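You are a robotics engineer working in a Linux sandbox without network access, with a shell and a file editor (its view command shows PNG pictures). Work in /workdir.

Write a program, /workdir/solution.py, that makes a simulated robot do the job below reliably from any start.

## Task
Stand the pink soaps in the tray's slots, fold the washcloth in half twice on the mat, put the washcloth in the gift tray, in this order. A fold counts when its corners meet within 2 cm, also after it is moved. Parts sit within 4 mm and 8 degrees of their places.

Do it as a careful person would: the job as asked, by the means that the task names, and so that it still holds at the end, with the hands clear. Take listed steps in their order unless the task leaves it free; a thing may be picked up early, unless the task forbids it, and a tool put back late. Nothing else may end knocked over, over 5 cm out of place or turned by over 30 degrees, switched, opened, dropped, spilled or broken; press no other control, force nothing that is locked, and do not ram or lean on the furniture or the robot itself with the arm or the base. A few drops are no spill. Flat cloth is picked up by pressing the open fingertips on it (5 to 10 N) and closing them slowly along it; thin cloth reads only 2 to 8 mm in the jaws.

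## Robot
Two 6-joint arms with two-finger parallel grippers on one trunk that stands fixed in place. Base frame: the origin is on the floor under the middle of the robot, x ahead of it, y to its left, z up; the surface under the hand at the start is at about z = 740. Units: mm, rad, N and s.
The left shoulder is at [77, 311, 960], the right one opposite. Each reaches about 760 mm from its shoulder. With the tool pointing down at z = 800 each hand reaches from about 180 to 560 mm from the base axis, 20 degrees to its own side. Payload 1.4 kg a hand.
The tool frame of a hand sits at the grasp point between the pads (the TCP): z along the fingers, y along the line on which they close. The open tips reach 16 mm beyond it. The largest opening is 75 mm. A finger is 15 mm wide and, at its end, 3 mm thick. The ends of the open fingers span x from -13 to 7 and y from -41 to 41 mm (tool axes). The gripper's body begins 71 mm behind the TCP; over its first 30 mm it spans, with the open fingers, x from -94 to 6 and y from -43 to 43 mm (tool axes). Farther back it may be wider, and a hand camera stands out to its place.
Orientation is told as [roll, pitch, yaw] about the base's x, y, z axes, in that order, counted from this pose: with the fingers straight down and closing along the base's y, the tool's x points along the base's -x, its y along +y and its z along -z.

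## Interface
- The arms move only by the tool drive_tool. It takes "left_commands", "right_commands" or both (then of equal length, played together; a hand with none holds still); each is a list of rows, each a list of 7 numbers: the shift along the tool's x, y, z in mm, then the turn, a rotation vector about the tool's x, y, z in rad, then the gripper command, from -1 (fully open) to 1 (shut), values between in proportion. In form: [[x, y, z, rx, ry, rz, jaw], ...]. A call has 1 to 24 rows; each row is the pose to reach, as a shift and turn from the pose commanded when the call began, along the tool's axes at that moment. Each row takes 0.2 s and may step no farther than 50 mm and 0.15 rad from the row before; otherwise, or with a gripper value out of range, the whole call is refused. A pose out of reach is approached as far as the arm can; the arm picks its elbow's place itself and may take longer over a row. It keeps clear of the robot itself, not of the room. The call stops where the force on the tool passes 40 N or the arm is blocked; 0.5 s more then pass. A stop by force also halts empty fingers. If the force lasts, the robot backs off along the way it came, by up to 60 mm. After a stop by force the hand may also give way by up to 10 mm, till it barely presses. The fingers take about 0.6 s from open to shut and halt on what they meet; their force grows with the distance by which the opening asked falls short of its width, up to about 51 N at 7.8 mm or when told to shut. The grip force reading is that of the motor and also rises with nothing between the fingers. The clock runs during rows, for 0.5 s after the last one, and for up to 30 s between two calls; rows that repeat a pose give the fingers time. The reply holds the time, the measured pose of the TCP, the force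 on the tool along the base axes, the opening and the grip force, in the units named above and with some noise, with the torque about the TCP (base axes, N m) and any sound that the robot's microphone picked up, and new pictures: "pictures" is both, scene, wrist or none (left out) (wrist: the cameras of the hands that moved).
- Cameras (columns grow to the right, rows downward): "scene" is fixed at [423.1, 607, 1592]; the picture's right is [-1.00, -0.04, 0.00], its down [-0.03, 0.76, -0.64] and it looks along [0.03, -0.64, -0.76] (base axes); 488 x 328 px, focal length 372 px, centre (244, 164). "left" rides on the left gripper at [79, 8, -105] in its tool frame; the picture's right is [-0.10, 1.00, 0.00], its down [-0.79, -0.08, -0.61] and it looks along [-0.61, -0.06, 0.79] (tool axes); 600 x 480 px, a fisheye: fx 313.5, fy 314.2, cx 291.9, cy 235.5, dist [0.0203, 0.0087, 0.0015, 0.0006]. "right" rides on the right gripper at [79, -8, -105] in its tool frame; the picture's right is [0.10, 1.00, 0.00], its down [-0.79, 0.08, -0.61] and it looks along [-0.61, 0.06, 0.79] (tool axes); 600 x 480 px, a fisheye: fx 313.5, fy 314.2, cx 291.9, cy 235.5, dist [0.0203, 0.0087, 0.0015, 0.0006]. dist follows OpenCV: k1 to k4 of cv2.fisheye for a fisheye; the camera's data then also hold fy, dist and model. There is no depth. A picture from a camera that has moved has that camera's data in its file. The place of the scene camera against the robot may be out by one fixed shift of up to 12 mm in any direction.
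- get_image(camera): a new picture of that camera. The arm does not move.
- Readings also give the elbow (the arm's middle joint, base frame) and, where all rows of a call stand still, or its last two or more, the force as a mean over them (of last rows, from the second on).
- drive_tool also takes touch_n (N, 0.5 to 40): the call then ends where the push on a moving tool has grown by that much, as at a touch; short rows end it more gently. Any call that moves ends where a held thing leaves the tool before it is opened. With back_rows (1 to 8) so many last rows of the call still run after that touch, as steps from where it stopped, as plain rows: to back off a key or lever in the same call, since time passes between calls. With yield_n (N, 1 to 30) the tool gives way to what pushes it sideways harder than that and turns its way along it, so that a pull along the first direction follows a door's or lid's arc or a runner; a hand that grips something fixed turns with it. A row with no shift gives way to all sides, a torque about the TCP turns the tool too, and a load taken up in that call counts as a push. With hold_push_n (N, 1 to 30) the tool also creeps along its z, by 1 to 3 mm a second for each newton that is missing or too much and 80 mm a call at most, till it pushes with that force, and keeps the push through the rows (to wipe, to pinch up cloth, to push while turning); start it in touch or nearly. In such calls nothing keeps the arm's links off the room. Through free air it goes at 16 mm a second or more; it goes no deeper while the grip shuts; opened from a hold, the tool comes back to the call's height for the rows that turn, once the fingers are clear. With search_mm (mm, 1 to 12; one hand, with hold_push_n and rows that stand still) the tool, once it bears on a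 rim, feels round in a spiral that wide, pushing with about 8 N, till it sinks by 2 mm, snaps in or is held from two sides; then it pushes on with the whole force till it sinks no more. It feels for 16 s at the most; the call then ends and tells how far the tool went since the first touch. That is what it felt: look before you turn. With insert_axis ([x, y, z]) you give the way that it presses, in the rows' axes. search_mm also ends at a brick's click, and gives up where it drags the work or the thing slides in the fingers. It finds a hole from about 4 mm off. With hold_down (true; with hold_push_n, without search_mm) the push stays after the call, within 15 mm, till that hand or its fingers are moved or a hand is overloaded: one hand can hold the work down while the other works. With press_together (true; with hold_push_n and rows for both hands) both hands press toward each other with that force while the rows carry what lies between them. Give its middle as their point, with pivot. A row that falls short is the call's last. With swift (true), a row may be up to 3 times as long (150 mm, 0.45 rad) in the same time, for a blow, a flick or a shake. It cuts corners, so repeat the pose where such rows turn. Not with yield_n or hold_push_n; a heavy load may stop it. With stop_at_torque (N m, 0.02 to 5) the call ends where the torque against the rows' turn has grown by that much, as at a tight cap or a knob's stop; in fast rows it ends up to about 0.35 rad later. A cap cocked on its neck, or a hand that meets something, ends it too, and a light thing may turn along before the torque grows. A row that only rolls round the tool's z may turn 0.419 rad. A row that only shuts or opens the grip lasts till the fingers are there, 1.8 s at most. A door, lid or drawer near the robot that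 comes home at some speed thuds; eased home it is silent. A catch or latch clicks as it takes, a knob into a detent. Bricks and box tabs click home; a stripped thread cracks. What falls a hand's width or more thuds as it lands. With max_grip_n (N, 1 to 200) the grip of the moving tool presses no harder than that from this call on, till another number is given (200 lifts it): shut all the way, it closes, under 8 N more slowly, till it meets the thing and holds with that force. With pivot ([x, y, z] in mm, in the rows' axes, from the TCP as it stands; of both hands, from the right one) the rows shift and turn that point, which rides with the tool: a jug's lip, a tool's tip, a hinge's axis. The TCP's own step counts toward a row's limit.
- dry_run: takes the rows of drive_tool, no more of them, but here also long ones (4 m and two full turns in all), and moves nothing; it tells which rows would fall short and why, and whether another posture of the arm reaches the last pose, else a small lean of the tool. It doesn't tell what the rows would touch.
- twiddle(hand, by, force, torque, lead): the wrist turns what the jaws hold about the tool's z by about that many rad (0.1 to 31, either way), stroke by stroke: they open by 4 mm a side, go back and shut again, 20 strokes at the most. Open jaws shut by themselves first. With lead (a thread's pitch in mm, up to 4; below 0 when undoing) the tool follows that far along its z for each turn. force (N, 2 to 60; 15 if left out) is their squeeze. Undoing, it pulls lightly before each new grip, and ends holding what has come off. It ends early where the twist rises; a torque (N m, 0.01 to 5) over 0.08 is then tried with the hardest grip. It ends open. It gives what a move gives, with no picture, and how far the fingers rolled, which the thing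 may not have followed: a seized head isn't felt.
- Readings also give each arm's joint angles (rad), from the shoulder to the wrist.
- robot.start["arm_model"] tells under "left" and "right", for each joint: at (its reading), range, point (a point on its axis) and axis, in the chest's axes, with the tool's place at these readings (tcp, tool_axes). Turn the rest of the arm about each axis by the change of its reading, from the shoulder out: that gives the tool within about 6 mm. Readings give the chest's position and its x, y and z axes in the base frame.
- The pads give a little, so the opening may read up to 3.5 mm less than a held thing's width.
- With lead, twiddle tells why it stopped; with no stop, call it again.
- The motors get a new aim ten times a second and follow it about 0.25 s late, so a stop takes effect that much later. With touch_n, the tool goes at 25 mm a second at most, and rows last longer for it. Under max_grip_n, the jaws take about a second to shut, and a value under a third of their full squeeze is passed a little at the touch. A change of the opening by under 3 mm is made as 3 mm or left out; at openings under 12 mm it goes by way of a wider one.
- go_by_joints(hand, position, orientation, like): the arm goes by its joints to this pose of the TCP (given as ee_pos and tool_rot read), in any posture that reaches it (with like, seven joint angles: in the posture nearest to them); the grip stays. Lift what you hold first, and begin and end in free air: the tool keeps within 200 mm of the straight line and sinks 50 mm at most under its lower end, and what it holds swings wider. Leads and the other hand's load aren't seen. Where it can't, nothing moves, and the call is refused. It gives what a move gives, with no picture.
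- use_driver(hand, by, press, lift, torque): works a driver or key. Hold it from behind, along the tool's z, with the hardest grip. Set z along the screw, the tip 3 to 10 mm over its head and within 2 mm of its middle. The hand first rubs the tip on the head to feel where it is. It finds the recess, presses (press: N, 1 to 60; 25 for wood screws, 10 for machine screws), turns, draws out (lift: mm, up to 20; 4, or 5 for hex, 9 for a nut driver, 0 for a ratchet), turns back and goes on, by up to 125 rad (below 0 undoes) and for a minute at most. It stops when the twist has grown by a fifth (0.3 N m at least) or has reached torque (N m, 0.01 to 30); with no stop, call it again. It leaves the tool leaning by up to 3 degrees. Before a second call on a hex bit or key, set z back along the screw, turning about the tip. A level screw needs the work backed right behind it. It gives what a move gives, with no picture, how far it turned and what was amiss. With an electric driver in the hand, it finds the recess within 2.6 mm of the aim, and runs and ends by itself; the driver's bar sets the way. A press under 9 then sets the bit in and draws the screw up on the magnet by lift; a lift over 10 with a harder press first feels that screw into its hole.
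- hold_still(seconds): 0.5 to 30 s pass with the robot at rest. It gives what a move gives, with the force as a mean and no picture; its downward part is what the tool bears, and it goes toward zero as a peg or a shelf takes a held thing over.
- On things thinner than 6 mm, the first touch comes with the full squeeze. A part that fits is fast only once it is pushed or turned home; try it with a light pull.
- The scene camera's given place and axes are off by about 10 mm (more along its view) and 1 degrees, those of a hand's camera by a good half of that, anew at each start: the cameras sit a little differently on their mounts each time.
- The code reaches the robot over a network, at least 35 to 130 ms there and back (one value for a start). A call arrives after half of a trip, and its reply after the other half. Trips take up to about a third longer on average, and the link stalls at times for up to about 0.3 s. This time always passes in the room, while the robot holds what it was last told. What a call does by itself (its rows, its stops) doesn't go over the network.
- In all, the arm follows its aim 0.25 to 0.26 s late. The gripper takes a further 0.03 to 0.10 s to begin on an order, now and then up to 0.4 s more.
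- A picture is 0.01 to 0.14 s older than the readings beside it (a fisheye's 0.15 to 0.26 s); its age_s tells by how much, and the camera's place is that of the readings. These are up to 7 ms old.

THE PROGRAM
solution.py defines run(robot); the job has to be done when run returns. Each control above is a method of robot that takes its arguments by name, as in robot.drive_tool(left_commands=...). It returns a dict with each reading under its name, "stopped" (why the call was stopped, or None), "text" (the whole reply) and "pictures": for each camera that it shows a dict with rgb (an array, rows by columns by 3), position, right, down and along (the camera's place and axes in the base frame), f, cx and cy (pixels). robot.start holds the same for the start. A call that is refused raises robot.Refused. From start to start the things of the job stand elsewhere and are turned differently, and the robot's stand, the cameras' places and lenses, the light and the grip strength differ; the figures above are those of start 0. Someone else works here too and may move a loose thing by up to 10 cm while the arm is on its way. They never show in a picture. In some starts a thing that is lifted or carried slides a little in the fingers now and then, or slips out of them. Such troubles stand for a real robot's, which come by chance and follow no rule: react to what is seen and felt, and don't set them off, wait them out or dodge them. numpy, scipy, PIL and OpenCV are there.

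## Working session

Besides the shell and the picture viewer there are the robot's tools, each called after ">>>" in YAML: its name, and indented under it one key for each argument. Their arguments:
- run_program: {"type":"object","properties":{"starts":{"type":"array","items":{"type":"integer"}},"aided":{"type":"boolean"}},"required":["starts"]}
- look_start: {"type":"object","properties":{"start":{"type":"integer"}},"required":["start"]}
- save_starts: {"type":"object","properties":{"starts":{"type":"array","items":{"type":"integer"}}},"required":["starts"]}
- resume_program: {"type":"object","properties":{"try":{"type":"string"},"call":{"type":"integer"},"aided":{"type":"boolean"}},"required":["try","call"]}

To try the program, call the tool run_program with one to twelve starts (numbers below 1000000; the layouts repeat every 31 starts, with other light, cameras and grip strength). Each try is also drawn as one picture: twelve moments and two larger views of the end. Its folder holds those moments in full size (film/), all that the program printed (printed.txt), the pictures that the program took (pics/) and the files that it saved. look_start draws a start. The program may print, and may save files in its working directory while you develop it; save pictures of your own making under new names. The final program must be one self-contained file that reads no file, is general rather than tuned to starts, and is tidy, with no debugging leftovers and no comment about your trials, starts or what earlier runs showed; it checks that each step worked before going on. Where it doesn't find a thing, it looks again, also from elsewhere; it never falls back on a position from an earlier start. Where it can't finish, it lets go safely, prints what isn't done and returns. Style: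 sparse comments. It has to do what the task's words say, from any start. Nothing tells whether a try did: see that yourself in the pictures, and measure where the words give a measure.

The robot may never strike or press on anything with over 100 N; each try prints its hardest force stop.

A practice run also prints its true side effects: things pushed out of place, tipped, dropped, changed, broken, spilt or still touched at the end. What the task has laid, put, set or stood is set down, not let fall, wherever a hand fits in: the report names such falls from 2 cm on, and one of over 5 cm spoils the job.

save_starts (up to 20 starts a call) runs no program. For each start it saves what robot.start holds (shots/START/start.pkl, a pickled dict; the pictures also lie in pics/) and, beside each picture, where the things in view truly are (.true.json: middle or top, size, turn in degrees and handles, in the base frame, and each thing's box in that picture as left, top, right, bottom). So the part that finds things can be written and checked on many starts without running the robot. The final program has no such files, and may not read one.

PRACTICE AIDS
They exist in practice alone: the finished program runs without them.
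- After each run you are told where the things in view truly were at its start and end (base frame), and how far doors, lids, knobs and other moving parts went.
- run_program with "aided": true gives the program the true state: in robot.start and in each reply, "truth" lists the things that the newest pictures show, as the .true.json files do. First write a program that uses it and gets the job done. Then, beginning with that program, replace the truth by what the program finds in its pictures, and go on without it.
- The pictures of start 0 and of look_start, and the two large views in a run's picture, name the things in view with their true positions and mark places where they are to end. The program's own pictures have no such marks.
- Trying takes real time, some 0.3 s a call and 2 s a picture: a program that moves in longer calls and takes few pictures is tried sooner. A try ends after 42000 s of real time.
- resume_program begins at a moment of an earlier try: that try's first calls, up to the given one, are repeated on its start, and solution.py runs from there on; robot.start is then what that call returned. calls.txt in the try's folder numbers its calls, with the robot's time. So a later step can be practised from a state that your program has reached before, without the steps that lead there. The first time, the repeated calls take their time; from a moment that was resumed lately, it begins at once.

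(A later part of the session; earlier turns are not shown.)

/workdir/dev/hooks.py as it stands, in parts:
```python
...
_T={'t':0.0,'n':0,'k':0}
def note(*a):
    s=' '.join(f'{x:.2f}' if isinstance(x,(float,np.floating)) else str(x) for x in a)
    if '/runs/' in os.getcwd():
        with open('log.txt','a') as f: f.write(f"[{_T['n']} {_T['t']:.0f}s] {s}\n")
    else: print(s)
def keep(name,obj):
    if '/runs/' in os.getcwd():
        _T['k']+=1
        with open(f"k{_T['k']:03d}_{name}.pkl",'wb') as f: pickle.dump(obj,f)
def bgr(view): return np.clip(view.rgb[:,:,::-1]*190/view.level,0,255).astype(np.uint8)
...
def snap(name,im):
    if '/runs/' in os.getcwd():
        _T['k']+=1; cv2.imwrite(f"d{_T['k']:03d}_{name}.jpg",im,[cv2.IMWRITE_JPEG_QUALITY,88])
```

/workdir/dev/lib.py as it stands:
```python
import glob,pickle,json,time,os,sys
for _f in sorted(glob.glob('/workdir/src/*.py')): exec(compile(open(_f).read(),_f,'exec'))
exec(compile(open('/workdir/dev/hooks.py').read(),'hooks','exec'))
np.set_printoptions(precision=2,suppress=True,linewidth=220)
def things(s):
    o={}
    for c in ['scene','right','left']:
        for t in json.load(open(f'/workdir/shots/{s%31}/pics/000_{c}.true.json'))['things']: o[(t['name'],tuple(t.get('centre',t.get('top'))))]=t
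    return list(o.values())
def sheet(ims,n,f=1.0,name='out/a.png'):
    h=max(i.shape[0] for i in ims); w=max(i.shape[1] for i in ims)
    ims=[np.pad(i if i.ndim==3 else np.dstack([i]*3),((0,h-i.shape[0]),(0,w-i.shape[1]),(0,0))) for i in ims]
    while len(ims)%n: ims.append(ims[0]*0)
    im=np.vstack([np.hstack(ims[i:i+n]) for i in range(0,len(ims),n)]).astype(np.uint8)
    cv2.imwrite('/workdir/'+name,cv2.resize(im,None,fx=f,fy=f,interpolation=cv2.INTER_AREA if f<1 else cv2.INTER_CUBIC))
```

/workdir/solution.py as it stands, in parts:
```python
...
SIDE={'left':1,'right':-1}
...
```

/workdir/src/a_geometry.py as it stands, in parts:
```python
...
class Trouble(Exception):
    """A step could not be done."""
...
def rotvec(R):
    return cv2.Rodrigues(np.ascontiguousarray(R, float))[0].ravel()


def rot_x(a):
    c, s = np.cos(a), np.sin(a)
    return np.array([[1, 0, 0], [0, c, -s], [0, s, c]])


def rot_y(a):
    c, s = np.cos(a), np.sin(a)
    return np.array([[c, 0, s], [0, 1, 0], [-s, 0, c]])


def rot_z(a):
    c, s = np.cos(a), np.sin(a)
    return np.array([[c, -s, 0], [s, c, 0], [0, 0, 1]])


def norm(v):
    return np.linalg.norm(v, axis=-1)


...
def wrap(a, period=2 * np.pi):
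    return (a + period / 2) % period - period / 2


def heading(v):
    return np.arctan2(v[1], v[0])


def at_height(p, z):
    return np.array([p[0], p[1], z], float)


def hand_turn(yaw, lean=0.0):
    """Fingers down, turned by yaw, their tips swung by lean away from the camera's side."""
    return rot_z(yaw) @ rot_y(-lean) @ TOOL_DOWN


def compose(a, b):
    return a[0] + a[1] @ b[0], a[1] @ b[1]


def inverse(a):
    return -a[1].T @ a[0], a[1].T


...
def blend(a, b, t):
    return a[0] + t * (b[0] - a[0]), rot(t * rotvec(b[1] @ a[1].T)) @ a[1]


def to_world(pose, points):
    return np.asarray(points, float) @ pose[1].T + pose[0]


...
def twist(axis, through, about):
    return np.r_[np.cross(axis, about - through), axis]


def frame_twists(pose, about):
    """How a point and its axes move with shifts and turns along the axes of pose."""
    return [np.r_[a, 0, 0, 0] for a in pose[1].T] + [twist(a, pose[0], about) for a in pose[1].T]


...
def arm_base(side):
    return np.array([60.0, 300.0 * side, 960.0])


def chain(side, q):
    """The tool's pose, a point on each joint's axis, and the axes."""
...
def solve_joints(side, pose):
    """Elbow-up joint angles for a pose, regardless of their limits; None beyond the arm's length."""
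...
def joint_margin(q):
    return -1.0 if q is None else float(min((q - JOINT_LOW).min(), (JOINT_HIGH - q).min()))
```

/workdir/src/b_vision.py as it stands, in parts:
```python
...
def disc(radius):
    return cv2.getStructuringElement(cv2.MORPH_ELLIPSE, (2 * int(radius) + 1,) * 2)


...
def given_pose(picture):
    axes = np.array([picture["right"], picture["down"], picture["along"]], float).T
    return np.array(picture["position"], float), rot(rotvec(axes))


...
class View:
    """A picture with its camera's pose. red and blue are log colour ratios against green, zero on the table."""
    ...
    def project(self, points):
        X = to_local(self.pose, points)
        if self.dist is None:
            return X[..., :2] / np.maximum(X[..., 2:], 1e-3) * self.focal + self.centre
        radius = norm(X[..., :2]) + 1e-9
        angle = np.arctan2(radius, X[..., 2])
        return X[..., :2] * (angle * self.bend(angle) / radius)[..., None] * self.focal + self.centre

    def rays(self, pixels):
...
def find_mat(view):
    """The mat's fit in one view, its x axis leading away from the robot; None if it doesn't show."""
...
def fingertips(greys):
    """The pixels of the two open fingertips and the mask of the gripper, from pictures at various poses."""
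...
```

```bash
cd /workdir; cat > src/c_robot.py <<'E'
# ---------------------------------------------------------------- the arms

JOINT_LAG = np.array([3.7, 10.0, 5.5, 4.0, 5.5, 6.0]) * 1e-3
OPEN_TIPS = np.array([[6.0, -39.0, 14.0], [6.0, 39.0, 14.0]])
# An arm's errors: shift and turn of its base, joint offsets, shift and turn of its camera, play of its first joint.
ERROR_SIGMAS = np.r_[12, 6, 4, [0.012] * 3, 0.01, 0.02, 0.02, 0.05, 0.015, 0.04, [6] * 3, [0.009] * 3, 0.003]


def pose_of(vector):
    return vector[:3], rot(vector[3:6])


class Arm:
    """One arm. Joint angles are as the motors read them, poses are where the hand truly is."""

    def __init__(self, name, start):
        self.name, self.side = name, SIDE[name]
        self.errors = np.zeros(len(ERROR_SIGMAS))
        self.way = np.zeros(6)
        self.white = self.hidden = self.tips = None
        self.read(start)
        self.jaw = self.width
        self.mounts = []

    def read(self, reply):
        q = np.delete(reply[self.name + "_joint angles"], 2)
        roll, pitch, yaw = reply[self.name + "_tool_rot"]
        (p, R), points, axes = chain(self.side, q)
        miss = np.r_[reply[self.name + "_ee_pos"] - p, rotvec(rot_z(yaw) @ rot_y(pitch) @ rot_x(roll) @ TOOL_DOWN @ R.T)]
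        weight = np.repeat([1 / 0.1, 1 / 0.0015], 3)
        J = np.vstack([np.cross(axes, p - points).T, axes.T]) * weight[:, None]
        self.q = q + np.linalg.solve(J.T @ J + np.eye(6) / 0.0008 ** 2, J.T @ (miss * weight))
        self.width = reply[self.name + "_width"]
        self.force = np.array(reply.get(self.name + "_mean force", reply[self.name + "_force"]), float)

    def base_error(self):
        shift, turn = pose_of(self.errors)
        return arm_base(self.side) + shift - turn @ arm_base(self.side), turn

    def offsets(self, way):
        return self.errors[6:12] + np.r_[self.errors[18] * way, np.zeros(5)]

    def pose_at(self, q, way=0.0):
        return compose(self.base_error(), chain(self.side, q + self.offsets(way))[0])

    @property
    def pose(self):
        return self.pose_at(self.q, self.way[0])

    def joints(self, pose, way=0.0):
        q = solve_joints(self.side, compose(inverse(self.base_error()), pose))
        return None if q is None else q - self.offsets(way)

    def margin(self, pose):
        return joint_margin(self.joints(pose))

    def mount(self):
        shifts, turns = zip(*self.mounts)
        return np.mean(shifts, axis=0), rot(np.mean([rotvec(R @ turns[0].T) for R in turns], axis=0)) @ turns[0]

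    def eye(self):
        """The camera's pose in the tool's frame."""
        return compose(self.mount(), pose_of(self.errors[12:18]))

    def camera_pose(self, given, q, way):
        on_tool = compose(inverse(chain(self.side, q)[0]), given)
        return compose(self.pose_at(q, way), compose(on_tool, pose_of(self.errors[12:18])))

    def error_twists(self, camera, q, way, about):
        """How a point that rides with the camera moves with each of the arm's errors."""
        _, points, axes = chain(self.side, q + self.offsets(way))
        joints = [twist(a, p, about) for a, p in zip(axes, points)]
        base = frame_twists((arm_base(self.side), np.eye(3)), about)
        return np.array(base + joints + frame_twists(camera, about) + [way * joints[0]]).T

    def rows(self, path, jaws):
        """drive_tool rows for a joint path, led ahead by what friction holds the joints back."""
        back = inverse(chain(self.side, self.q + JOINT_LAG * self.way)[0])
        rows, last = [], self.q
        for q, jaw in zip(path, jaws):
            self.way = np.clip(self.way + (q - last) / 0.0015, -1, 1)
            p, R = compose(back, chain(self.side, q + JOINT_LAG * self.way)[0])
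            rows.append([*p, *rotvec(R), jaw_command(jaw)])
            last = q
        return rows


def jaw_command(width):
    return float(np.clip(1 - 2 * width / FULL_OPENING, -1, 1))


def pace(paths, step):
    """Resample joint paths of equal length into rows of at most step mm that ease in and out."""
    effort = np.zeros(len(next(iter(paths.values()))) - 1)
    for arm, path in paths.items():
        poses = [chain(arm.side, q)[0] for q in path]
        for i, (a, b) in enumerate(zip(poses, poses[1:])):
            turn = max(norm(rotvec(b[1] @ a[1].T)), np.abs(path[i + 1] - path[i]).max())
            effort[i] = max(effort[i], norm(b[0] - a[0]) / step, turn / min(0.11, 0.006 * step), 1e-6)
    done = np.r_[0, np.cumsum(effort)]
    speeds = np.ones(int(np.ceil(done[-1] + (1.0 if done[-1] > 2.5 else 0))))
    speeds[[0, -1]] = 0.5
    marks = np.cumsum(speeds) / speeds.sum() * done[-1]
    return {arm: np.array([np.interp(marks, done, joint) for joint in np.transpose(path)]).T for arm, path in paths.items()}


class Rig:
    """The robot's two arms and three cameras."""

    def __init__(self, robot):
        self.robot = robot
        self.left, self.right = self.arms = [Arm(name, robot.start) for name in SIDE]
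        self.scene_pose = given_pose(robot.start["pictures"]["scene"])
        self.scene_white = None
        for arm in self.arms:
            arm.mounts.append(compose(inverse(chain(arm.side, arm.q)[0]), given_pose(robot.start["pictures"][arm.name])))

    def other(self, arm):
        return self.left if arm is self.right else self.right

    def call(self, control, **arguments):
        reply = getattr(self.robot, control)(**arguments)
        _T['n'] += 1; _T['t'] = reply.get('time_s', _T['t']); _T['truth'] = reply.get('truth') or _T.get('truth')  #dev
        if reply['stopped'] or 'reach' in reply['text'] or 'sound' in reply['text']: note('  !', [l for l in reply['text'].split('\n') if not l.startswith(('left_', 'right_', 'chest', 'time', 'left joints', 'right joints'))])  #dev
        if "left_ee_pos" in reply:
            for arm in self.arms:
                arm.read(reply)
        return reply

    def play(self, paths, jaws=None, **options):
        """Play joint rows, with an opening for each if given; False if the robot stopped on the way."""
        count = len(next(iter(paths.values())))
        size = int(np.ceil(count / np.ceil(count / 24)))
        for first in range(0, count, size):
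            part, commands = slice(first, first + size), {}
            for arm, path in paths.items():
                widths = (jaws or {}).get(arm, [arm.jaw] * count)[part]
                commands[arm.name + "_commands"] = arm.rows(path[part], widths)
                arm.jaw = widths[-1]
            if self.call("drive_tool", **commands, **options)["stopped"]:
                return False
        return True

    def nudge(self, shifts, jaws=None, **options):
        """Rows that shift the commanded poses along the base axes, whatever the hands have got to."""
        commands = {}
        for arm, rows in shifts.items():
            widths = (jaws or {}).get(arm, [arm.jaw] * len(rows))
            commands[arm.name + "_commands"] = [[*(np.asarray(s, float) @ arm.pose[1]), 0, 0, 0, jaw_command(w)] for s, w in zip(rows, widths)]
            arm.jaw = widths[-1]
        return self.call("drive_tool", **commands, **options)

    def set_jaws(self, widths, rows=3, **options):
        """Bring the openings to these widths evenly over so many rows."""
        jaws = {arm: np.r_[np.linspace(max(arm.jaw, arm.width), w, rows + 1)[1:], w] for arm, w in widths.items()}
        return self.nudge({arm: np.zeros((rows + 1, 3)) for arm in widths}, jaws, **options)

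    def follow(self, routes, step=25.0, **options):
        """Move the hands in straight lines through lists of poses of equal length."""
        paths = {}
        for arm, poses in routes.items():
            stops = [arm.pose] + list(poses)
            dense = [blend(a, b, t) for a, b in zip(stops, stops[1:]) for t in np.linspace(0, 1, 9)[1:]]
            path = [arm.joints(pose) for pose in dense]
            if min(map(joint_margin, path)) < -0.1:
                raise Trouble("a place is out of the %s arm's reach" % arm.name)
            way = np.sign(path[-1][0] - arm.q[0]) if abs(path[-1][0] - arm.q[0]) > 0.004 else arm.way[0]
            path[-1] = arm.joints(dense[-1], way)
            paths[arm] = np.array([arm.q] + path)
        return self.play(pace(paths, step), **options)

    def settle(self, goals, tolerance=1.0, tries=4):
        """Creep up on poses till the readings agree with them."""
        for _ in range(tries):
            off = {arm: pose for arm, pose in goals.items()
                   if max(norm(arm.pose[0] - pose[0]), 60 * norm(rotvec(arm.pose[1] @ pose[1].T))) > tolerance}
            if not off or not self.follow({arm: [pose] for arm, pose in off.items()}):
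                break

    def swing(self, goals, floor=850.0, jaws=None):
        """Travel by the joints, in an arc where the straight way would bring a hand or its camera below floor."""
        t = np.linspace(0, 1, 25)[:, None]
        paths = {}
        for arm, q in goals.items():
            def lowest(joints):
                return to_world(arm.pose_at(joints), [[0, 0, 0], arm.eye()[0] + [0, 0, 5], [-94, 0, -71]])[:, 2].min()

            limit = min(floor, lowest(arm.q) - 2, lowest(q) - 2)
            for arc in np.arange(0, 0.8, 0.04):
                paths[arm] = arm.q + t * (q - arm.q) - arc * np.sin(np.pi * t) * [0, 1, 0, 0, 0, 0]
                if min(map(lowest, paths[arm])) >= limit:
                    break
        for arm, width in (jaws or {}).items():
            arm.jaw = width
        return self.play(pace(paths, 36.0))

    def rest_joints(self, arm):
        yaw = 0.45 * arm.side
        return solve_joints(arm.side, (arm_base(arm.side) + rot_z(yaw) @ [200, 0, 40], hand_turn(yaw, 0.15)))

    def park(self, *arms):
        goals = {arm: self.rest_joints(arm) for arm in arms if np.abs(arm.q - self.rest_joints(arm)).max() > 0.1}
        if goals:
            self.swing(goals, 880)

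    def picture(self, camera):
        return self.call("get_image", camera=camera)["pictures"][camera]

    def view(self, arm):
        picture = self.picture(arm.name)
        pose = arm.camera_pose(given_pose(picture), arm.q, arm.way[0])
        return View(picture, pose, arm.white, self.hidden_by_fingers(arm, picture, pose))

    def hidden_by_fingers(self, arm, picture, pose):
        if arm.hidden is None:
            return None
        hidden = arm.hidden.astype(np.uint8)
        lens = View(picture, arm.eye(), arm.white)
        hidden[:int(lens.project([0, 0, -68])[1]) - 25] = 0
        for sign in (-1, 1):
            gap = max(arm.width, 0) / 2
            corners = [[x, sign * (gap + thick), z] for z, xs, thicks in FINGER_SECTIONS for x in xs for thick in thicks]
            edges = [np.linspace(a, b, 6) for a, b in itertools.combinations(np.array(corners, float), 2)]
            cv2.fillConvexPoly(hidden, cv2.convexHull(np.int32(lens.project(np.vstack(edges)))), 1)
        return cv2.dilate(hidden, disc(2)) > 0

    def scene_view(self):
        return View(self.picture("scene"), self.scene_pose, self.scene_white)


FINGER_SECTIONS = ((FINGER_REACH, (-8, 7), (0, 3)), (-68, (-70, 7), (0, 19)))


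# ---------------------------------------------------------------- calibration

class Survey:
    """Finds the arms' and cameras' errors, and the mat, from how the mat looks at various poses of the hands."""

    def __init__(self, rig):
        self.rig = rig
        self.sights = []
        self.mat = self.first_mat = None

    def run(self):
        rig = self.rig
        rig.set_jaws({arm: FULL_OPENING for arm in rig.arms}, 1)
        rig.park(*rig.arms)
        self.mat = self.first_mat = self.locate_mat()
        for arm in rig.arms:
            self.tour(arm)
            rig.park(arm)
        self.align_scene()
        return self.mat

    def locate_mat(self):
        rig = self.rig
        fit = find_mat(rig.scene_view())
        for arm, yaw in itertools.product(rig.arms, (0.6, 0.0)):
            if fit is None:
                turn = -arm.side * yaw
                rig.swing({arm: solve_joints(arm.side, (arm_base(arm.side) + rot_z(turn) @ [300, 0, 70], hand_turn(turn, 0.15)))})
                fit = find_mat(rig.view(arm))
                rig.park(arm)
        if fit is None:
            raise Trouble("the mat was not found")
        return at_height(fit.pose[0], MAT_Z), rot_z(heading(fit.pose[1][:, 0]))

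    def outlooks(self, arm, count):
        """Joint angles, as unlike as possible, at which the camera has the mat in sight; in the order of a short tour."""
        random = np.random.default_rng(0)
        options = []
        for _ in range(2500):
            yaw, lean, roll, height = random.uniform([-2, -0.35, -0.45, 885], [2, 0.75, 0.45, 1010])
            R = hand_turn(yaw - 0.6 * arm.side, lean) @ rot_x(roll)
            aim = R @ [-0.33, 0, 0.94]
            eye = self.mat[0] + [*random.uniform(-50, 50, 2), 0] - aim * (height + (R @ arm.eye()[0])[2] - MAT_Z) / -aim[2]
            pose = eye - R @ arm.eye()[0], R
            q = arm.joints(pose)
            if joint_margin(q) > 0.12 and aim[2] < -0.6 and eye[2] > 900 and pose[0][0] > 240 and abs(q[5]) < 1.5 and q[0] > -0.3:
                options.append(q)
        if len(options) < count:
            raise Trouble("the %s hand can't get a view of the mat" % arm.name)
        options = np.array(options)
        chosen = [options[norm(options - np.median(options, axis=0)).argmin()]]
        while len(chosen) < count:
            chosen.append(options[norm((options[:, None] - chosen) * [1.5, 1, 1, 1, 1.5, 0.6]).min(1).argmax()])
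        order, left = [chosen[0]], chosen[1:]
        while left:
            order.append(left.pop(int(np.argmin([np.abs(q - order[-1]).max() for q in left]))))
        return order

    def tour(self, arm):
        rig, shots = self.rig, []
        for q in self.outlooks(arm, 9):
            rig.swing({arm: q}, 875)
            picture = rig.picture(arm.name)
            shots.append((picture, arm.q, arm.way[0]))
            arm.mounts.append(compose(inverse(chain(arm.side, arm.q)[0]), given_pose(picture)))
        keep('tour_' + arm.name, shots)  #dev
        self.digest(arm, shots)

    def digest(self, arm, shots):
        views = [View(picture, given_pose(picture)) for picture, _, _ in shots]
        arm.white = np.median([view.white for view in views], axis=0)
        arm.tips, gripper = fingertips([view.grey / view.level for view in views])
        arm.hidden = cv2.dilate(gripper.astype(np.uint8), disc(2)) > 0
        arm.lens = views[0]
        for reaches in (None, (12, 8, 5, 3, 3)):
            self.sights = [sight for sight in self.sights if sight[0] is not arm]
            for picture, q, way in shots:
                view = View(picture, arm.camera_pose(given_pose(picture), q, way), arm.white, arm.hidden)
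                fit = find_mat(view) if reaches is None else Fit([view], mat_model, self.mat, [8, 8, 8, 0.03, 0.03, 0.03], reaches)
                if fit is not None and fit.support >= 70 and norm(fit.pose[0] - self.mat[0]) < 90:
                    self.sights.append((arm, given_pose(picture), q, way, compose(inverse(view.pose), fit.pose), fit.information))
                if reaches is None and sum(sight[0] is arm for sight in self.sights) >= 4:
                    break
            if sum(sight[0] is arm for sight in self.sights) < 4:
                raise Trouble("the %s hand's camera doesn't show the mat" % arm.name)
            self.solve()
        note(arm.name, 'errors', arm.errors[:3], np.degrees(arm.errors[3:12]), arm.errors[12:15], np.degrees(arm.errors[15:]), 'misfits', np.array(self.misfits), 'mat', self.mat[0], np.degrees(heading(self.mat[1][:, 0])))  #dev

    def solve(self):
        arms, size = self.rig.arms, len(ERROR_SIGMAS)
        prior = np.r_[ERROR_SIGMAS, ERROR_SIGMAS, 30, 30, 0.05] ** -2
        for iteration in range(10):
            drift = np.r_[arms[0].errors, arms[1].errors, (self.mat[0] - self.first_mat[0])[:2], rotvec(self.mat[1] @ self.first_mat[1].T)[2]]
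            H, b = np.diag(prior), prior * drift
            self.misfits = []  #dev
            for arm, given, q, way, relative, information in self.sights:
                camera = arm.camera_pose(given, q, way)
                centre, R = compose(camera, relative)
                miss = np.r_[centre - self.mat[0], rotvec(R @ self.mat[1].T)]
                miss[5] = wrap(miss[5], np.pi / 2)
                shake = np.array(frame_twists(camera, centre)).T * np.repeat([0.35, 0.0008], 3)
                W = np.linalg.inv(shake @ shake.T + 0.4 ** 2 * np.linalg.inv(information + np.diag(np.repeat([1e-4, 1.0], 3))))
                self.misfits.append(np.sqrt(miss @ W @ miss))  #dev
                W = W / (1 + miss @ W @ miss / (16 + 1e4 * 0.2 ** iteration))
                J = np.zeros((6, len(prior)))
                J[:, arms.index(arm) * size + np.arange(size)] = arm.error_twists(camera, q, way, centre)
                J[[0, 1, 5], [-3, -2, -1]] = -1
                H, b = H + J.T @ W @ J, b + J.T @ W @ miss
            for index, arm in enumerate(arms):
                if arm.tips is not None:
                    miss = self.tip_miss(arm, np.zeros(6))
                    J = np.zeros((4, len(prior)))
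                    J[:, index * size + np.arange(12, 18)] = np.array([self.tip_miss(arm, 1e-4 * e) - miss for e in np.eye(6)]).T / 1e-4
                    weight = TIP_WEIGHT / (1 + miss @ miss / (25 + 1e4 * 0.2 ** iteration))
                    H, b = H + weight * J.T @ J, b + weight * J.T @ miss
            step = -np.linalg.solve(H, b)
            for index, arm in enumerate(arms):
                arm.errors = arm.errors + step[index * size:(index + 1) * size]
            self.mat = self.mat[0] + [*step[-3:-1], 0], rot_z(step[-1]) @ self.mat[1]

    def tip_miss(self, arm, change):
        arm.lens.pose = compose(arm.mount(), pose_of(arm.errors[12:18] + change))
        return (arm.lens.project(OPEN_TIPS) - arm.tips).ravel()

    def align_scene(self):
        view = self.rig.scene_view()
        fit = find_mat(view)
        self.rig.scene_white = view.white
        if fit is not None and norm(fit.pose[0] - self.mat[0]) < 90:
            self.rig.scene_pose = compose(self.mat, compose(inverse(fit.pose), view.pose))


TIP_WEIGHT = 1e-6
E
cat > dev/build.py <<'E'
import sys,glob,re
mode=sys.argv[1] if len(sys.argv)>1 else 'dev'
parts=[open(f).read() for f in sorted(glob.glob('/workdir/src/*.py'))]
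src=''.join(parts)
if mode=='final':
    src='\n'.join(l for l in src.split('\n') if not l.rstrip().endswith('#dev')).rstrip()+'\n'
else:
    src+='\n'+open('/workdir/dev/hooks.py').read()
    if mode!='dev': src+='\n'+open(mode).read()
compile(src,'solution.py','exec'); open('/workdir/solution.py','w').write(src)
E
mkdir -p exp; cat > exp/e1.py <<'E'
def run(robot):
    rig=Rig(robot); sv=Survey(rig); mat=sv.run()
    for arm in rig.arms:
        arm.lens.pose=arm.eye(); d=arm.lens.rays(arm.tips); c=arm.eye()[0]
        t=78/(d[1,1]/d[1,2]-d[0,1]/d[0,2]); note(arm.name,'tips',c+d*t/d[:,2:], arm.tips.ravel())
    # settle test and touch test on the mat's free part
    for arm in rig.arms:
        spot=to_world(mat,[-120,-100,0]) if abs(mat[0][1])<200 else to_world(mat,[-130,130,0])
        yaw=heading(spot-arm_base(arm.side))
        lean=next(l for l in np.arange(0,1.2,.1) if arm.margin((at_height(spot,860),hand_turn(yaw,l)))>.08)
        R=hand_turn(yaw,lean)
        rig.swing({arm:arm.joints((at_height(spot,860),R))})
        v=rig.view(arm); snap('mask',np.where(v.open[...,None]>0,bgr(v),bgr(v)//2+np.uint8([0,0,90])))
        for d in ([0,0,820],[2,0,820],[0,1,820],[0,-1,819],[0,0,800],[0,0,775]):
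            g=(at_height(spot,0)+d,R); o=[]
            for k in range(4):
                rig.follow({arm:[g]}); o+=[arm.pose[0]-g[0],np.degrees(norm(rotvec(arm.pose[1]@R.T)))]
            note(arm.name,'settle',*o)
        rig.set_jaws({arm:30})
        v=rig.view(arm); snap('mask',np.where(v.open[...,None]>0,bgr(v),bgr(v)//2+np.uint8([0,0,90])))
        for k in range(14):
            rig.nudge({arm:[[0,0,-3]]*3}); note(arm.name,'lean',lean,'down',arm.pose[0]-at_height(spot,0),np.degrees(rotvec(R.T@arm.pose[1])),arm.force)
        rig.follow({arm:[(at_height(spot,860),R)]}); rig.park(arm)
E
python3 dev/build.py exp/e1.py; python3 - <<'E'
exec(open('/workdir/dev/lib.py').read())
class Fake: pass
for s in (27,58):
    r=Fake(); r.start=pickle.load(open('shots/27/start.pkl','rb')); rig=Rig(r); sv=Survey(rig); sv.mat=sv.first_mat=(np.array([398.,0,742]),rot_z(0.02))
    log=pickle.load(open(f'runs/004_start{s}/log.pkl','rb'))
    for arm in rig.arms:
        shots=[]; arm.mounts=[]
        for e in [e for e in log if e['h']==arm.name][:9]:
            arm.read(e['r']); shots.append((e['pic'],arm.q,np.sign(e['qc']-e['q0'])[0])); arm.mounts.append(compose(inverse(chain(arm.side, arm.q)[0]), given_pose(e['pic'])))
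        t=time.time(); sv.digest(arm,shots); print(time.time()-t, arm.tips.ravel())
        t=time.time(); o=np.array(sv.outlooks(arm,9)); print(time.time()-t,o.min(0),o.max(0))
    for e in log[10:28:2]+log[38::3]:
        arm=rig.left if e['h']=='left' else rig.right; arm.read(e['r']); v=View(e['pic'],arm.camera_pose(given_pose(e['pic']),arm.q,np.sign(e['qc']-e['q0'])[0]),arm.white,arm.hidden)
        f=Fit([v],tray_model,(np.array([468,-311,740.])+sv.mat[0]-[388,10,742],rot_z(np.radians(-7.66))),[15,15,.01,1e-4,1e-4,.1],(12,8,5,3,3)); print(e['h'][0],f.support,f.pose[0][:2],round(np.degrees(heading(f.pose[1][:,0])),2),end=' | ')
    print()
E
```

```text
left errors [ 0.71 -0.44 -1.06] [ 0.24 -0.3   0.04 -0.03  0.04  0.2  -1.27  0.11 -2.56] [-2.32 -0.07  6.5 ] [-0.5  -0.11  0.1  -0.13] misfits [1.82 2.69 1.49 2.36 2.18 0.85 1.36 2.37 4.55] mat [393.56  11.1  742.  ] -0.12
1.4141182899475098 [207.27 210.88 389.17 196.87]
0.7206258773803711 [-0.15 -0.36  0.82  0.51  1.03 -1.48] [1.22 0.96 2.28 1.41 2.11 1.49]
right errors [-3.91 -0.38  1.33] [-0.52 -0.26 -0.03 -0.02  0.2  -0.11 -3.16 -0.7   1.44] [ 0.16  6.76 -0.52] [-0.54  0.35  0.37 -0.11] misfits [1.82 2.68 1.49 2.36 2.18 0.85 1.37 2.38 4.55 3.72 2.32 0.93 2.65 1.83 1.59 2.04 0.99 1.01] mat [397.94  12.77 742.  ] 0.12
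1.4396750926971436 [202.77 183.95 373.24 195.05]
0.7285196781158447 [-0.03 -0.56  0.87  0.46  0.97 -1.46] [1.23 0.9  2.2  1.41 2.13 1.38]
r 204 [ 478.45 -309.05] -7.23 | r 197 [ 479.53 -309.1 ] -7.39 | r 194 [ 479.63 -310.18] -7.54 | r 274 [ 478.97 -308.29] -7.38 | r 121 [ 478.5  -309.02] -7.45 | r 113 [ 480.21 -309.71] -7.45 | r 239 [ 479.1  -308.92] -7.44 | r 115 [ 478.73 -308.15] -7.43 | r 115 [ 478.69 -307.92] -7.3 | l 253 [ 477.56 -306.65] -7.09 | l 293 [ 478.69 -308.72] -7.37 | l 223 [ 477.87 -307.54] -7.58 | l 266 [ 480.12 -310.62] -7.46 | l 233 [ 479.4  -308.82] -7.4 | l 195 [ 478.38 -310.19] -7.44 | 
left errors [ 0.72 -0.42 -1.68] [ 0.12 -0.23  0.06 -0.04  0.17  0.11 -1.28  0.06 -3.15] [-1.71  7.47  1.4 ] [-0.16 -0.24  0.06 -0.13] misfits [1.47 2.75 1.09 2.59 2.08 1.04 1.75 2.37 3.33] mat [393.52  10.6  742.  ] -0.10
1.3414008617401123 [209.77 197.95 384.53 182.11]
0.7182190418243408 [-0.19 -0.36  0.97  0.52  1.03 -1.49] [1.18 0.75 2.27 1.41 2.13 1.46]
right errors [-3.85 -0.58  1.12] [-0.62 -0.08 -0.02 -0.01  0.02 -0.11 -3.03 -0.66  0.75] [ 1.18 -2.52  0.14] [ 0.07  0.05  0.08 -0.11] misfits [1.47 2.75 1.09 2.59 2.09 1.04 1.76 2.38 3.33 3.81 2.15 1.41 2.9  2.58 1.06 3.26 1.39 0.8 ] mat [397.75  12.33 742.  ] 0.11
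1.432565689086914 [202.33 206.81 374.29 220.68]
0.7255277633666992 [ 0.05 -0.56  0.85  0.44  0.97 -1.43] [1.26 0.91 2.2  1.41 2.14 1.44]
r 238 [ 479.21 -310.02] -7.29 | r 206 [ 479.53 -309.62] -7.39 | r 246 [ 479.2 -310.7] -7.48 | r 273 [ 478.67 -308.63] -7.41 | r 121 [ 477.77 -308.81] -7.54 | r 132 [ 479.8  -310.07] -7.45 | r 231 [ 478.44 -309.17] -7.38 | r 151 [ 478.02 -308.55] -7.39 | r 124 [ 479.21 -308.66] -7.27 | l 270 [ 477.86 -305.57] -7.09 | l 303 [ 478.92 -308.95] -7.4 | l 232 [ 477.78 -305.52] -7.45 | l 252 [ 480.58 -310.79] -7.57 | l 257 [ 479.27 -309.47] -7.42 | l 188 [ 478.67 -310.09] -7.37 | 
```

>>> run_program:
  starts: [12,4,15]
  aided: true

```text
start 12: the program ran to its end; ended at 168 s after 131 calls; force stops 0; side effects: none; picture: runs/005_start12/film.png
truly, at the start (base frame, mm): gift tray middle [487.0, -245.0, 756.0], turned -56.0 degrees; guest soap middle [476.0, 225.0, 767.0], turned -62.0 degrees; guest soap middle [287.0, 261.0, 767.0], turned -153.0 degrees; guest soap middle [384.0, 237.0, 767.0], turned 102.0 degrees; guest soap middle [602.0, 255.0, 767.0], turned -176.0 degrees; washcloth middle [353.0, 13.0, 761.0], its own corners [[392.0, 32.0, 745.0], [428.0, -75.0, 745.0], [241.0, 7.0, 744.0], [354.0, 163.0, 746.0]], 37% lying open; mat top [438.0, 10.0, 742.0], turned -90.0 degrees; gift tray top [468.0, -217.0, 747.0], turned -56.0 degrees; banded soap bar middle [398.0, 320.0, 755.0], turned -4.0 degrees; brown mailer right inner wall middle [397.0, 413.0, 741.0], turned to -0.0 degrees (shut 90.0, open 0.0); brown mailer right wall top middle [397.0, 443.0, 741.0], turned to -0.0 degrees (shut 90.0, open 0.0); brown mailer right front ear middle [319.0, 483.0, 741.0], turned to -0.0 degrees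 (shut 90.0, open 0.0); brown mailer right outer wall middle [397.0, 474.0, 741.0], turned to -0.0 degrees (shut 90.0, open 0.0)
truly, at the end (base frame, mm): gift tray middle [487.0, -245.0, 756.0], turned -56.0 degrees; guest soap middle [476.0, 225.0, 767.0], turned -62.0 degrees; guest soap middle [287.0, 261.0, 767.0], turned -153.0 degrees; guest soap middle [384.0, 237.0, 767.0], turned 102.0 degrees; guest soap middle [602.0, 255.0, 767.0], turned -176.0 degrees; washcloth middle [352.0, 13.0, 760.0], its own corners [[392.0, 31.0, 745.0], [428.0, -75.0, 745.0], [241.0, 7.0, 744.0], [354.0, 163.0, 746.0]], 38% lying open; mat top [438.0, 10.0, 742.0], turned -90.0 degrees; gift tray top [468.0, -217.0, 747.0], turned -56.0 degrees; banded soap bar middle [398.0, 320.0, 755.0], turned -4.0 degrees
truly, parts that move: brown mailer right inner wall turns from 90 (shut) to 0 (open) degrees: -0 at the start, -0 to -0 on the way, -0 at the end; brown mailer right wall top turns from 90 (shut) to 0 (open) degrees: -0 at the start, -0 to -0 on the way, -0 at the end; brown mailer right front ear turns from 90 (shut) to 0 (open) degrees: -0 at the start, -0 to -0 on the way, -0 at the end; brown mailer right outer wall turns from 90 (shut) to 0 (open) degrees: -0 at the start, -0 to -0 on the way, -0 at the end; brown mailer front wall turns from 90 (shut) to 0 (open) degrees: 0 at the start, 0 to 0 on the way, 0 at the end; brown mailer right back ear turns from 90 (shut) to 0 (open) degrees: 0 at the start, 0 to 0 on the way, 0 at the end; brown mailer right lid wing turns from 90 (shut) to 0 (open) degrees: 0 at the start, 0 to 0 on the way, 0 at the end; brown mailer back wall turns from 90 (shut) to 0 (open) degrees: -0 at the start, -0 to -0 on the way, -0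 at the end

start 4: the program ran to its end; ended at 157 s after 131 calls; force stops 0; side effects: none; picture: runs/005_start4/film.png
truly, at the start (base frame, mm): gift tray middle [195.0, -584.0, 755.0], turned -135.0 degrees; guest soap middle [487.0, -83.0, 767.0], turned -21.0 degrees; guest soap middle [703.0, -199.0, 767.0], turned -98.0 degrees; guest soap middle [696.0, -322.0, 767.0], turned -39.0 degrees; guest soap middle [583.0, -172.0, 767.0], turned -130.0 degrees; washcloth middle [389.0, -357.0, 760.0], its own corners [[398.0, -368.0, 745.0], [369.0, -477.0, 745.0], [326.0, -259.0, 745.0], [507.0, -284.0, 747.0]], 39% lying open; mat top [423.0, -338.0, 742.0], turned -135.0 degrees; gift tray top [219.0, -560.0, 745.0], turned -135.0 degrees; banded soap bar middle [614.0, -91.0, 755.0], turned -49.0 degrees
truly, at the end (base frame, mm): gift tray middle [195.0, -584.0, 755.0], turned -135.0 degrees; guest soap middle [487.0, -83.0, 767.0], turned -21.0 degrees; guest soap middle [703.0, -199.0, 767.0], turned -98.0 degrees; guest soap middle [696.0, -322.0, 767.0], turned -39.0 degrees; guest soap middle [583.0, -172.0, 767.0], turned -130.0 degrees; washcloth middle [389.0, -357.0, 760.0], its own corners [[398.0, -368.0, 745.0], [369.0, -477.0, 745.0], [326.0, -259.0, 745.0], [507.0, -284.0, 747.0]], 39% lying open; mat top [423.0, -338.0, 742.0], turned -135.0 degrees; gift tray top [219.0, -560.0, 745.0], turned -135.0 degrees
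truly, parts that move: brown mailer right inner wall turns from 90 (shut) to 0 (open) degrees: -0 at the start, -0 to -0 on the way, -0 at the end; brown mailer right wall top turns from 90 (shut) to 0 (open) degrees: -0 at the start, -0 to -0 on the way, -0 at the end; brown mailer right front ear turns from 90 (shut) to 0 (open) degrees: -0 at the start, -0 to -0 on the way, -0 at the end; brown mailer right outer wall turns from 90 (shut) to 0 (open) degrees: -0 at the start, -0 to -0 on the way, -0 at the end; brown mailer right back ear turns from 90 (shut) to 0 (open) degrees: 0 at the start, 0 to 0 on the way, 0 at the end; brown mailer right lid wing turns from 90 (shut) to 0 (open) degrees: 0 at the start, 0 to 0 on the way, 0 at the end; brown mailer front wall turns from 90 (shut) to 0 (open) degrees: 0 at the start, 0 to 0 on the way, 0 at the end

start 15: the program ran to its end; ended at 173 s after 131 calls; force stops 0; side effects: none; picture: runs/005_start15/film.png
truly, at the start (base frame, mm): gift tray middle [622.0, -127.0, 756.0], turned 52.0 degrees; guest soap middle [288.0, 223.0, 767.0], turned 139.0 degrees; guest soap middle [364.0, 247.0, 767.0], turned -144.0 degrees; guest soap middle [572.0, 256.0, 767.0], turned -2.0 degrees; guest soap middle [450.0, 233.0, 767.0], turned 148.0 degrees; washcloth middle [341.0, 23.0, 760.0], its own corners [[354.0, 25.0, 745.0], [429.0, -59.0, 745.0], [221.0, 30.0, 745.0], [346.0, 162.0, 746.0]], 40% lying open; mat top [388.0, 10.0, 742.0], turned -90.0 degrees; gift tray top [601.0, -154.0, 747.0], turned 52.0 degrees; banded soap bar middle [348.0, 320.0, 755.0], turned -4.0 degrees; brown mailer right inner wall middle [347.0, 413.0, 741.0], turned to -0.0 degrees (shut 90.0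, open 0.0); brown mailer right wall top middle [347.0, 443.0, 741.0], turned to -0.0 degrees (shut 90.0, open 0.0); brown mailer right outer wall middle [347.0, 474.0, 741.0], turned to -0.0 degrees (shut 90.0, open 0.0); brown mailer right back ear middle [425.0, 483.0, 741.0], turned to 0.0 degrees (shut 90.0, open 0.0); brown mailer right front ear middle [270.0, 483.0, 741.0], turned to -0.0 degrees (shut 90.0, open 0.0); brown mailer right lid wing middle [504.0, 493.0, 741.0], turned to 0.0 degrees (shut 90.0, open 0.0)
truly, at the end (base frame, mm): gift tray middle [622.0, -127.0, 756.0], turned 52.0 degrees; guest soap middle [288.0, 223.0, 767.0], turned 139.0 degrees; guest soap middle [364.0, 247.0, 767.0], turned -144.0 degrees; guest soap middle [572.0, 256.0, 767.0], turned -2.0 degrees; guest soap middle [450.0, 233.0, 767.0], turned 148.0 degrees; washcloth middle [341.0, 23.0, 760.0], its own corners [[354.0, 25.0, 745.0], [429.0, -59.0, 745.0], [221.0, 30.0, 745.0], [346.0, 162.0, 746.0]], 40% lying open; mat top [388.0, 10.0, 742.0], turned -90.0 degrees; gift tray top [601.0, -154.0, 747.0], turned 52.0 degrees; banded soap bar middle [348.0, 320.0, 755.0], turned -4.0 degrees; brown mailer right inner wall middle [347.0, 413.0, 741.0], turned to -0.0 degrees (shut 90.0, open 0.0)
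truly, parts that move: brown mailer right inner wall turns from 90 (shut) to 0 (open) degrees: -0 at the start, -0 to -0 on the way, -0 at the end; brown mailer right wall top turns from 90 (shut) to 0 (open) degrees: -0 at the start, -0 to -0 on the way, -0 at the end; brown mailer right outer wall turns from 90 (shut) to 0 (open) degrees: -0 at the start, -0 to -0 on the way, -0 at the end; brown mailer right back ear turns from 90 (shut) to 0 (open) degrees: 0 at the start, 0 to 0 on the way, 0 at the end; brown mailer right front ear turns from 90 (shut) to 0 (open) degrees: -0 at the start, -0 to -0 on the way, -0 at the end; brown mailer right lid wing turns from 90 (shut) to 0 (open) degrees: 0 at the start, 0 to 0 on the way, 0 at the end; brown mailer front wall turns from 90 (shut) to 0 (open) degrees: 0 at the start, 0 to 0 on the way, 0 at the end; brown mailer back wall turns from 90 (shut) to 0 (open) degrees: -0 at the start, -0 to -0 on the way, -0 at the end
```

```bash
cd /workdir; cat runs/*_start12/log.txt; grep -h 'errors\|tips\|!' runs/*_start4/log.txt runs/*_start15/log.txt
```

```text
[22 34s] left errors [ 3.19 -0.11 -1.67] [ 0.28 -0.37  0.08 -0.06  0.64 -0.06  5.68 -0.66  2.09] [ 2.38 -2.6  11.7 ] [-0.1  -0.19 -0.26 -0.12] misfits [ 4.85  2.89  4.69  4.63  2.21  3.25 10.83  4.1 ] mat [420.37   4.77 742.  ] -0.14
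[41 69s] right errors [-15.43  -2.16   5.59] [-0.37 -0.78  0.18  0.12  0.82  0.26 -3.65  0.65 -0.24] [-0.05  2.52  4.36] [ 0.04 -0.74 -0.6  -0.14] misfits [ 4.83  2.93  4.68  4.65  2.19  3.24 10.8   4.13  5.42  2.48  3.7   2.78  3.59  2.57  4.05  5.85  2.34] mat [435.74   9.63 742.  ] 0.32
[43 74s] left tips [[  5.88 -37.58  16.07]
 [  5.72  40.42  16.07]] [198.29 211.04 382.   196.92]
[43 74s] right tips [[  5.8  -38.96  15.09]
 [  5.46  39.04  15.09]] [209.   188.73 383.23 205.95]
[49 82s] left settle [-0.14  0.96 -6.02] 1.12 [ 0.12 -0.11  4.72] 0.54 [-0.3   2.28  1.39] 0.23 [-0.51 -0.79  3.22] 0.47
[53 86s] left settle [0.83 0.37 1.34] 0.26 [ 0.83  0.42 -2.06] 0.43 [ 0.24  0.98 -2.05] 0.39 [-0.49  0.41 -0.61] 0.14
[57 88s] left settle [ 0.11 -0.41  0.64] 0.41 [-0.06 -0.44  0.55] 0.48 [ 0.4   0.59 -0.8 ] 0.16 [-0.79  0.5   0.63] 0.11
[61 92s] left settle [ 1.38 -2.08  3.45] 0.65 [-0.98  0.15 -1.18] 0.32 [-0.14  0.63 -1.01] 0.27 [-0.62  0.42 -0.74] 0.23
[65 95s] left settle [ 0.84 -2.17  2.36] 0.66 [-3.64  4.8  -4.94] 1.14 [ 3.18 -4.2   4.2 ] 1.04 [-1.05  0.95 -3.66] 0.34
[69 98s] left settle [ 0.72 -1.63  8.23] 0.30 [-0.06  0.13 -2.62] 0.17 [-1.8   4.61 -4.76] 0.94 [ 0.88 -1.53  2.66] 0.44
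[72 101s] left lean 0.00 down [  3.37  -4.88 781.02] [-0.04 -1.35 -0.12] [-0.83  0.92  0.1 ]
[73 102s] left lean 0.00 down [  3.63  -6.34 779.21] [-0.02 -1.71 -0.07] [ 1.96 -3.38  0.24]
[74 103s] left lean 0.00 down [  4.57  -7.58 778.74] [-0.02 -2.09 -0.17] [ 0.06 -0.37  1.01]
[75 105s] left lean 0.00 down [  4.82  -8.48 778.34] [-0.01 -2.3  -0.13] [-0.13  0.42  1.08]
[76 106s] left lean 0.00 down [  4.95  -8.94 775.53] [-0.   -2.34 -0.12] [-1.47  2.5   1.19]
[77 107s] left lean 0.00 down [  4.52  -7.87 769.94] [-0.02 -1.91 -0.12] [-1.49  2.41  0.4 ]
[78 108s] left lean 0.00 down [  4.33  -7.67 768.64] [-0.02 -1.8  -0.12] [-1.96  3.61  1.21]
[79 109s] left lean 0.00 down [  5.65  -9.98 766.81] [-0.   -2.4  -0.11] [-0.08  0.38  1.21]
[80 110s] left lean 0.00 down [  5.43  -8.52 763.05] [-0.03 -2.01 -0.18] [-1.81  3.05  1.27]
[81 112s] left lean 0.00 down [  6.01  -9.07 760.38] [-0.03 -2.13 -0.19] [-1.17  2.08  1.27]
[82 113s] left lean 0.00 down [  6.    -8.95 758.97] [-0.04 -2.08 -0.2 ] [-2.84  5.93  2.57]
[83 114s] left lean 0.00 down [  6.2   -8.93 758.74] [-0.03 -2.08 -0.22] [-2.12  3.22  4.04]
[84 115s] left lean 0.00 down [  6.3   -8.94 758.58] [-0.03 -1.96 -0.22] [-2.89  4.74  3.73]
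[85 116s] left lean 0.00 down [  6.4   -8.97 758.43] [-0.04 -1.85 -0.23] [-3.49  5.98  4.8 ]
[93 129s] right settle [-0.67  1.21 -0.83] 0.43 [-0.4   0.22  0.45] 0.40 [-0.3   1.34 -1.44] 0.36 [-0.64 -0.27  0.84] 0.15
[97 132s] right settle [0.63 0.53 1.47] 0.08 [ 0.14 -0.09 -0.65] 0.10 [-0.63 -0.3  -0.72] 0.25 [-0.49  1.11  1.24] 0.35
[101 135s] right settle [ 0.51  1.84 -0.54] 0.67 [-1.19 -1.74 -0.95] 0.64 [1.07 2.03 0.64] 0.65 [-1.2  -1.76 -0.86] 0.55
[105 138s] right settle [-0.32  1.05 -0.37] 0.59 [-0.73 -1.79  0.16] 0.75 [-0.1   1.16  0.39] 0.50 [-0.3  -0.12  0.61] 0.19
[109 141s] right settle [ 1.6   0.89 -0.07] 0.27 [ 0.34 -0.46 -1.11] 0.32 [-1.35  0.68 -0.07] 0.41 [ 1.47 -0.22  1.77] 0.51
[113 145s] right settle [-1.01  0.19  0.48] 0.34 [-2.27 -0.96 -1.18] 0.67 [1.49 2.33 1.28] 0.27 [-0.21 -0.16 -1.63] 0.30
[116 148s] right lean 0.00 down [ -1.17  -1.48 771.68] [ 0.12 -0.24 -0.08] [ 1.3   0.86 -0.1 ]
[117 149s] right lean 0.00 down [  0.64  -0.51 771.22] [ 0.1  -0.71 -0.03] [-0.21  0.06  0.78]
[118 150s] right lean 0.00 down [  1.82  -0.12 770.  ] [ 0.16 -1.04  0.02] [-0.97 -0.23  1.61]
[119 151s] right lean 0.00 down [  2.14   0.28 768.07] [ 0.15 -1.31 -0.02] [-0.02  0.3   1.95]
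[120 153s] right lean 0.00 down [  2.05   0.43 766.51] [ 0.14 -1.27 -0.04] [-0.27  0.2   1.39]
[121 154s] right lean 0.00 down [  2.26   0.4  763.72] [ 0.14 -1.31 -0.03] [0.13 0.01 1.54]
[122 155s] right lean 0.00 down [  2.75   0.91 759.99] [ 0.17 -1.39 -0.05] [0.17 0.47 1.9 ]
[123 156s] right lean 0.00 down [  2.27   0.14 759.02] [ 0.15 -1.31  0.02] [-0.3   0.25  4.19]
[124 157s] right lean 0.00 down [  2.04   0.2  758.94] [ 0.13 -1.32 -0.01] [0.3  1.   5.62]
[125 158s] right lean 0.00 down [  2.04   0.29 758.86] [ 0.12 -1.32 -0.02] [ 0.23 -0.07  6.79]
[126 160s] right lean 0.00 down [  2.04   0.29 758.86] [ 0.12 -1.32 -0.02] [-0.2  -0.31  8.98]
[127 161s] right lean 0.00 down [  1.96   0.41 758.73] [ 0.04 -1.36 -0.01] [-0.43 -0.34 10.58]
[128 162s] right lean 0.00 down [  1.91   0.46 758.65] [ 0.07 -1.35 -0.04] [-1.08 -1.04 12.28]
[129 163s] right lean 0.00 down [  1.81   0.55 758.56] [ 0.06 -1.35 -0.05] [-1.67 -1.33 13.46]
[21 28s] left errors [ 0.64 -0.04  1.25] [ 1.06 -0.33 -0.08  0.05  0.1  -0.08  2.75  1.76  1.65] [ 3.13 -1.62 -8.67] [ 0.09  0.06 -0.32 -0.15] misfits [5.08 2.57 3.19 4.93 5.47 2.64 5.04 3.97 2.98] mat [ 417.66 -334.95  742.  ] -44.56
[25 38s]   ! ["right hand out of reach, approached as far as the arm can: row 7 (row 7: the arm would meet the robot's body; short by 8.0 mm and 0.035 rad)"]
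[27 39s]   ! ["right hand out of reach, approached as far as the arm can: row 1 (row 1: the arm would meet the robot's body; short by 4.0 mm and 0.07 rad)"]
[41 58s] right errors [-4.79  0.26  3.32] [-0.01 -0.5   0.1   0.07  0.15  1.21 -2.43 -0.66 -0.07] [-5.07  0.74  5.89] [ 0.27 -0.26 -0.16 -0.14] misfits [5.07 2.58 3.19 4.93 5.47 2.65 5.04 3.98 2.98 3.87 3.23 4.03 2.69 2.36 6.92 2.11 2.14 7.85] mat [ 422.09 -335.04  742.  ] -44.53
[43 64s] left tips [[  6.55 -38.81  12.09]
[43 64s] right tips [[  5.76 -39.41  12.18]
[22 35s] left errors [-2.46 -0.42 -2.56] [ 0.05 -0.74 -0.14  0.1   0.31  0.57  1.73  0.54 -3.05] [2.06 3.86 8.25] [-0.32 -0.31 -0.1  -0.13] misfits [3.58 3.43 2.43 2.86 5.56 1.27 3.49 3.2  3.95] mat [375.81   9.37 742.  ] -0.29
[41 72s] right errors [-2.67  1.05 -1.5 ] [-0.25 -0.97  0.02  0.01  0.78  0.27  1.81  0.65 -2.49] [-3.41  7.82 -7.58] [-0.41  0.03 -0.03 -0.1 ] misfits [3.58 3.42 2.42 2.86 5.57 1.27 3.49 3.21 3.94 3.44 2.06 3.25 1.65 2.12 1.94 3.92 2.32 2.53] mat [378.38   8.68 742.  ] -0.23
[43 77s] left tips [[  4.79 -39.41  11.67]
[43 77s] right tips [[  6.01 -38.75  12.09]
```

```bash
cd /workdir
cat > exp/e2.py <<'E'
def run(robot):
    rig=Rig(robot); rig.park(rig.left); arm=rig.right; out=[]
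    for p,yaw,lean in (([480,-200,850],0.3,0.0),([640,-250,850],0.2,0.55)):
        r=rig.call('go_by_joints',hand='right',position=p,orientation=[0,-lean,yaw])
        q0=solve_joints(-1,(np.array(p,float),hand_turn(yaw,lean))); qc=q0.copy()
        def go(qs):
            nonlocal qc
            back=inverse(chain(-1,qc)[0]); rows=[]
            for q in qs:
                a,R=compose(back,chain(-1,q)[0]); rows.append([*a,*rotvec(R),-1])
            rig.call('drive_tool',right_commands=rows); qc=qs[-1]; out.append((qc-q0,arm.q-q0))
        sg=np.array([1,1,-1,1,1,1])
        for k in list(range(0,36,3))+list(range(36,-30,-3))+list(range(-30,6,3)): go([q0+sg*k*1e-3])
        rng=np.random.default_rng(0)
        for k in range(8):
            go([q0+rng.uniform(-.04,.04,6)]); go([q0]); go([q0]*4)
        for k in range(8):
            go([q0+rng.uniform(-.04,.04,6)]); go([q0+sg*a*np.array([10,22,20,20,14,14])*1e-3*(-1)**i for i,a in enumerate([1,1,.85,.7,.55,.4,.2,0])])
    keep('id',out)
E
python3 dev/build.py exp/e2.py
```

```text
(no output)
```

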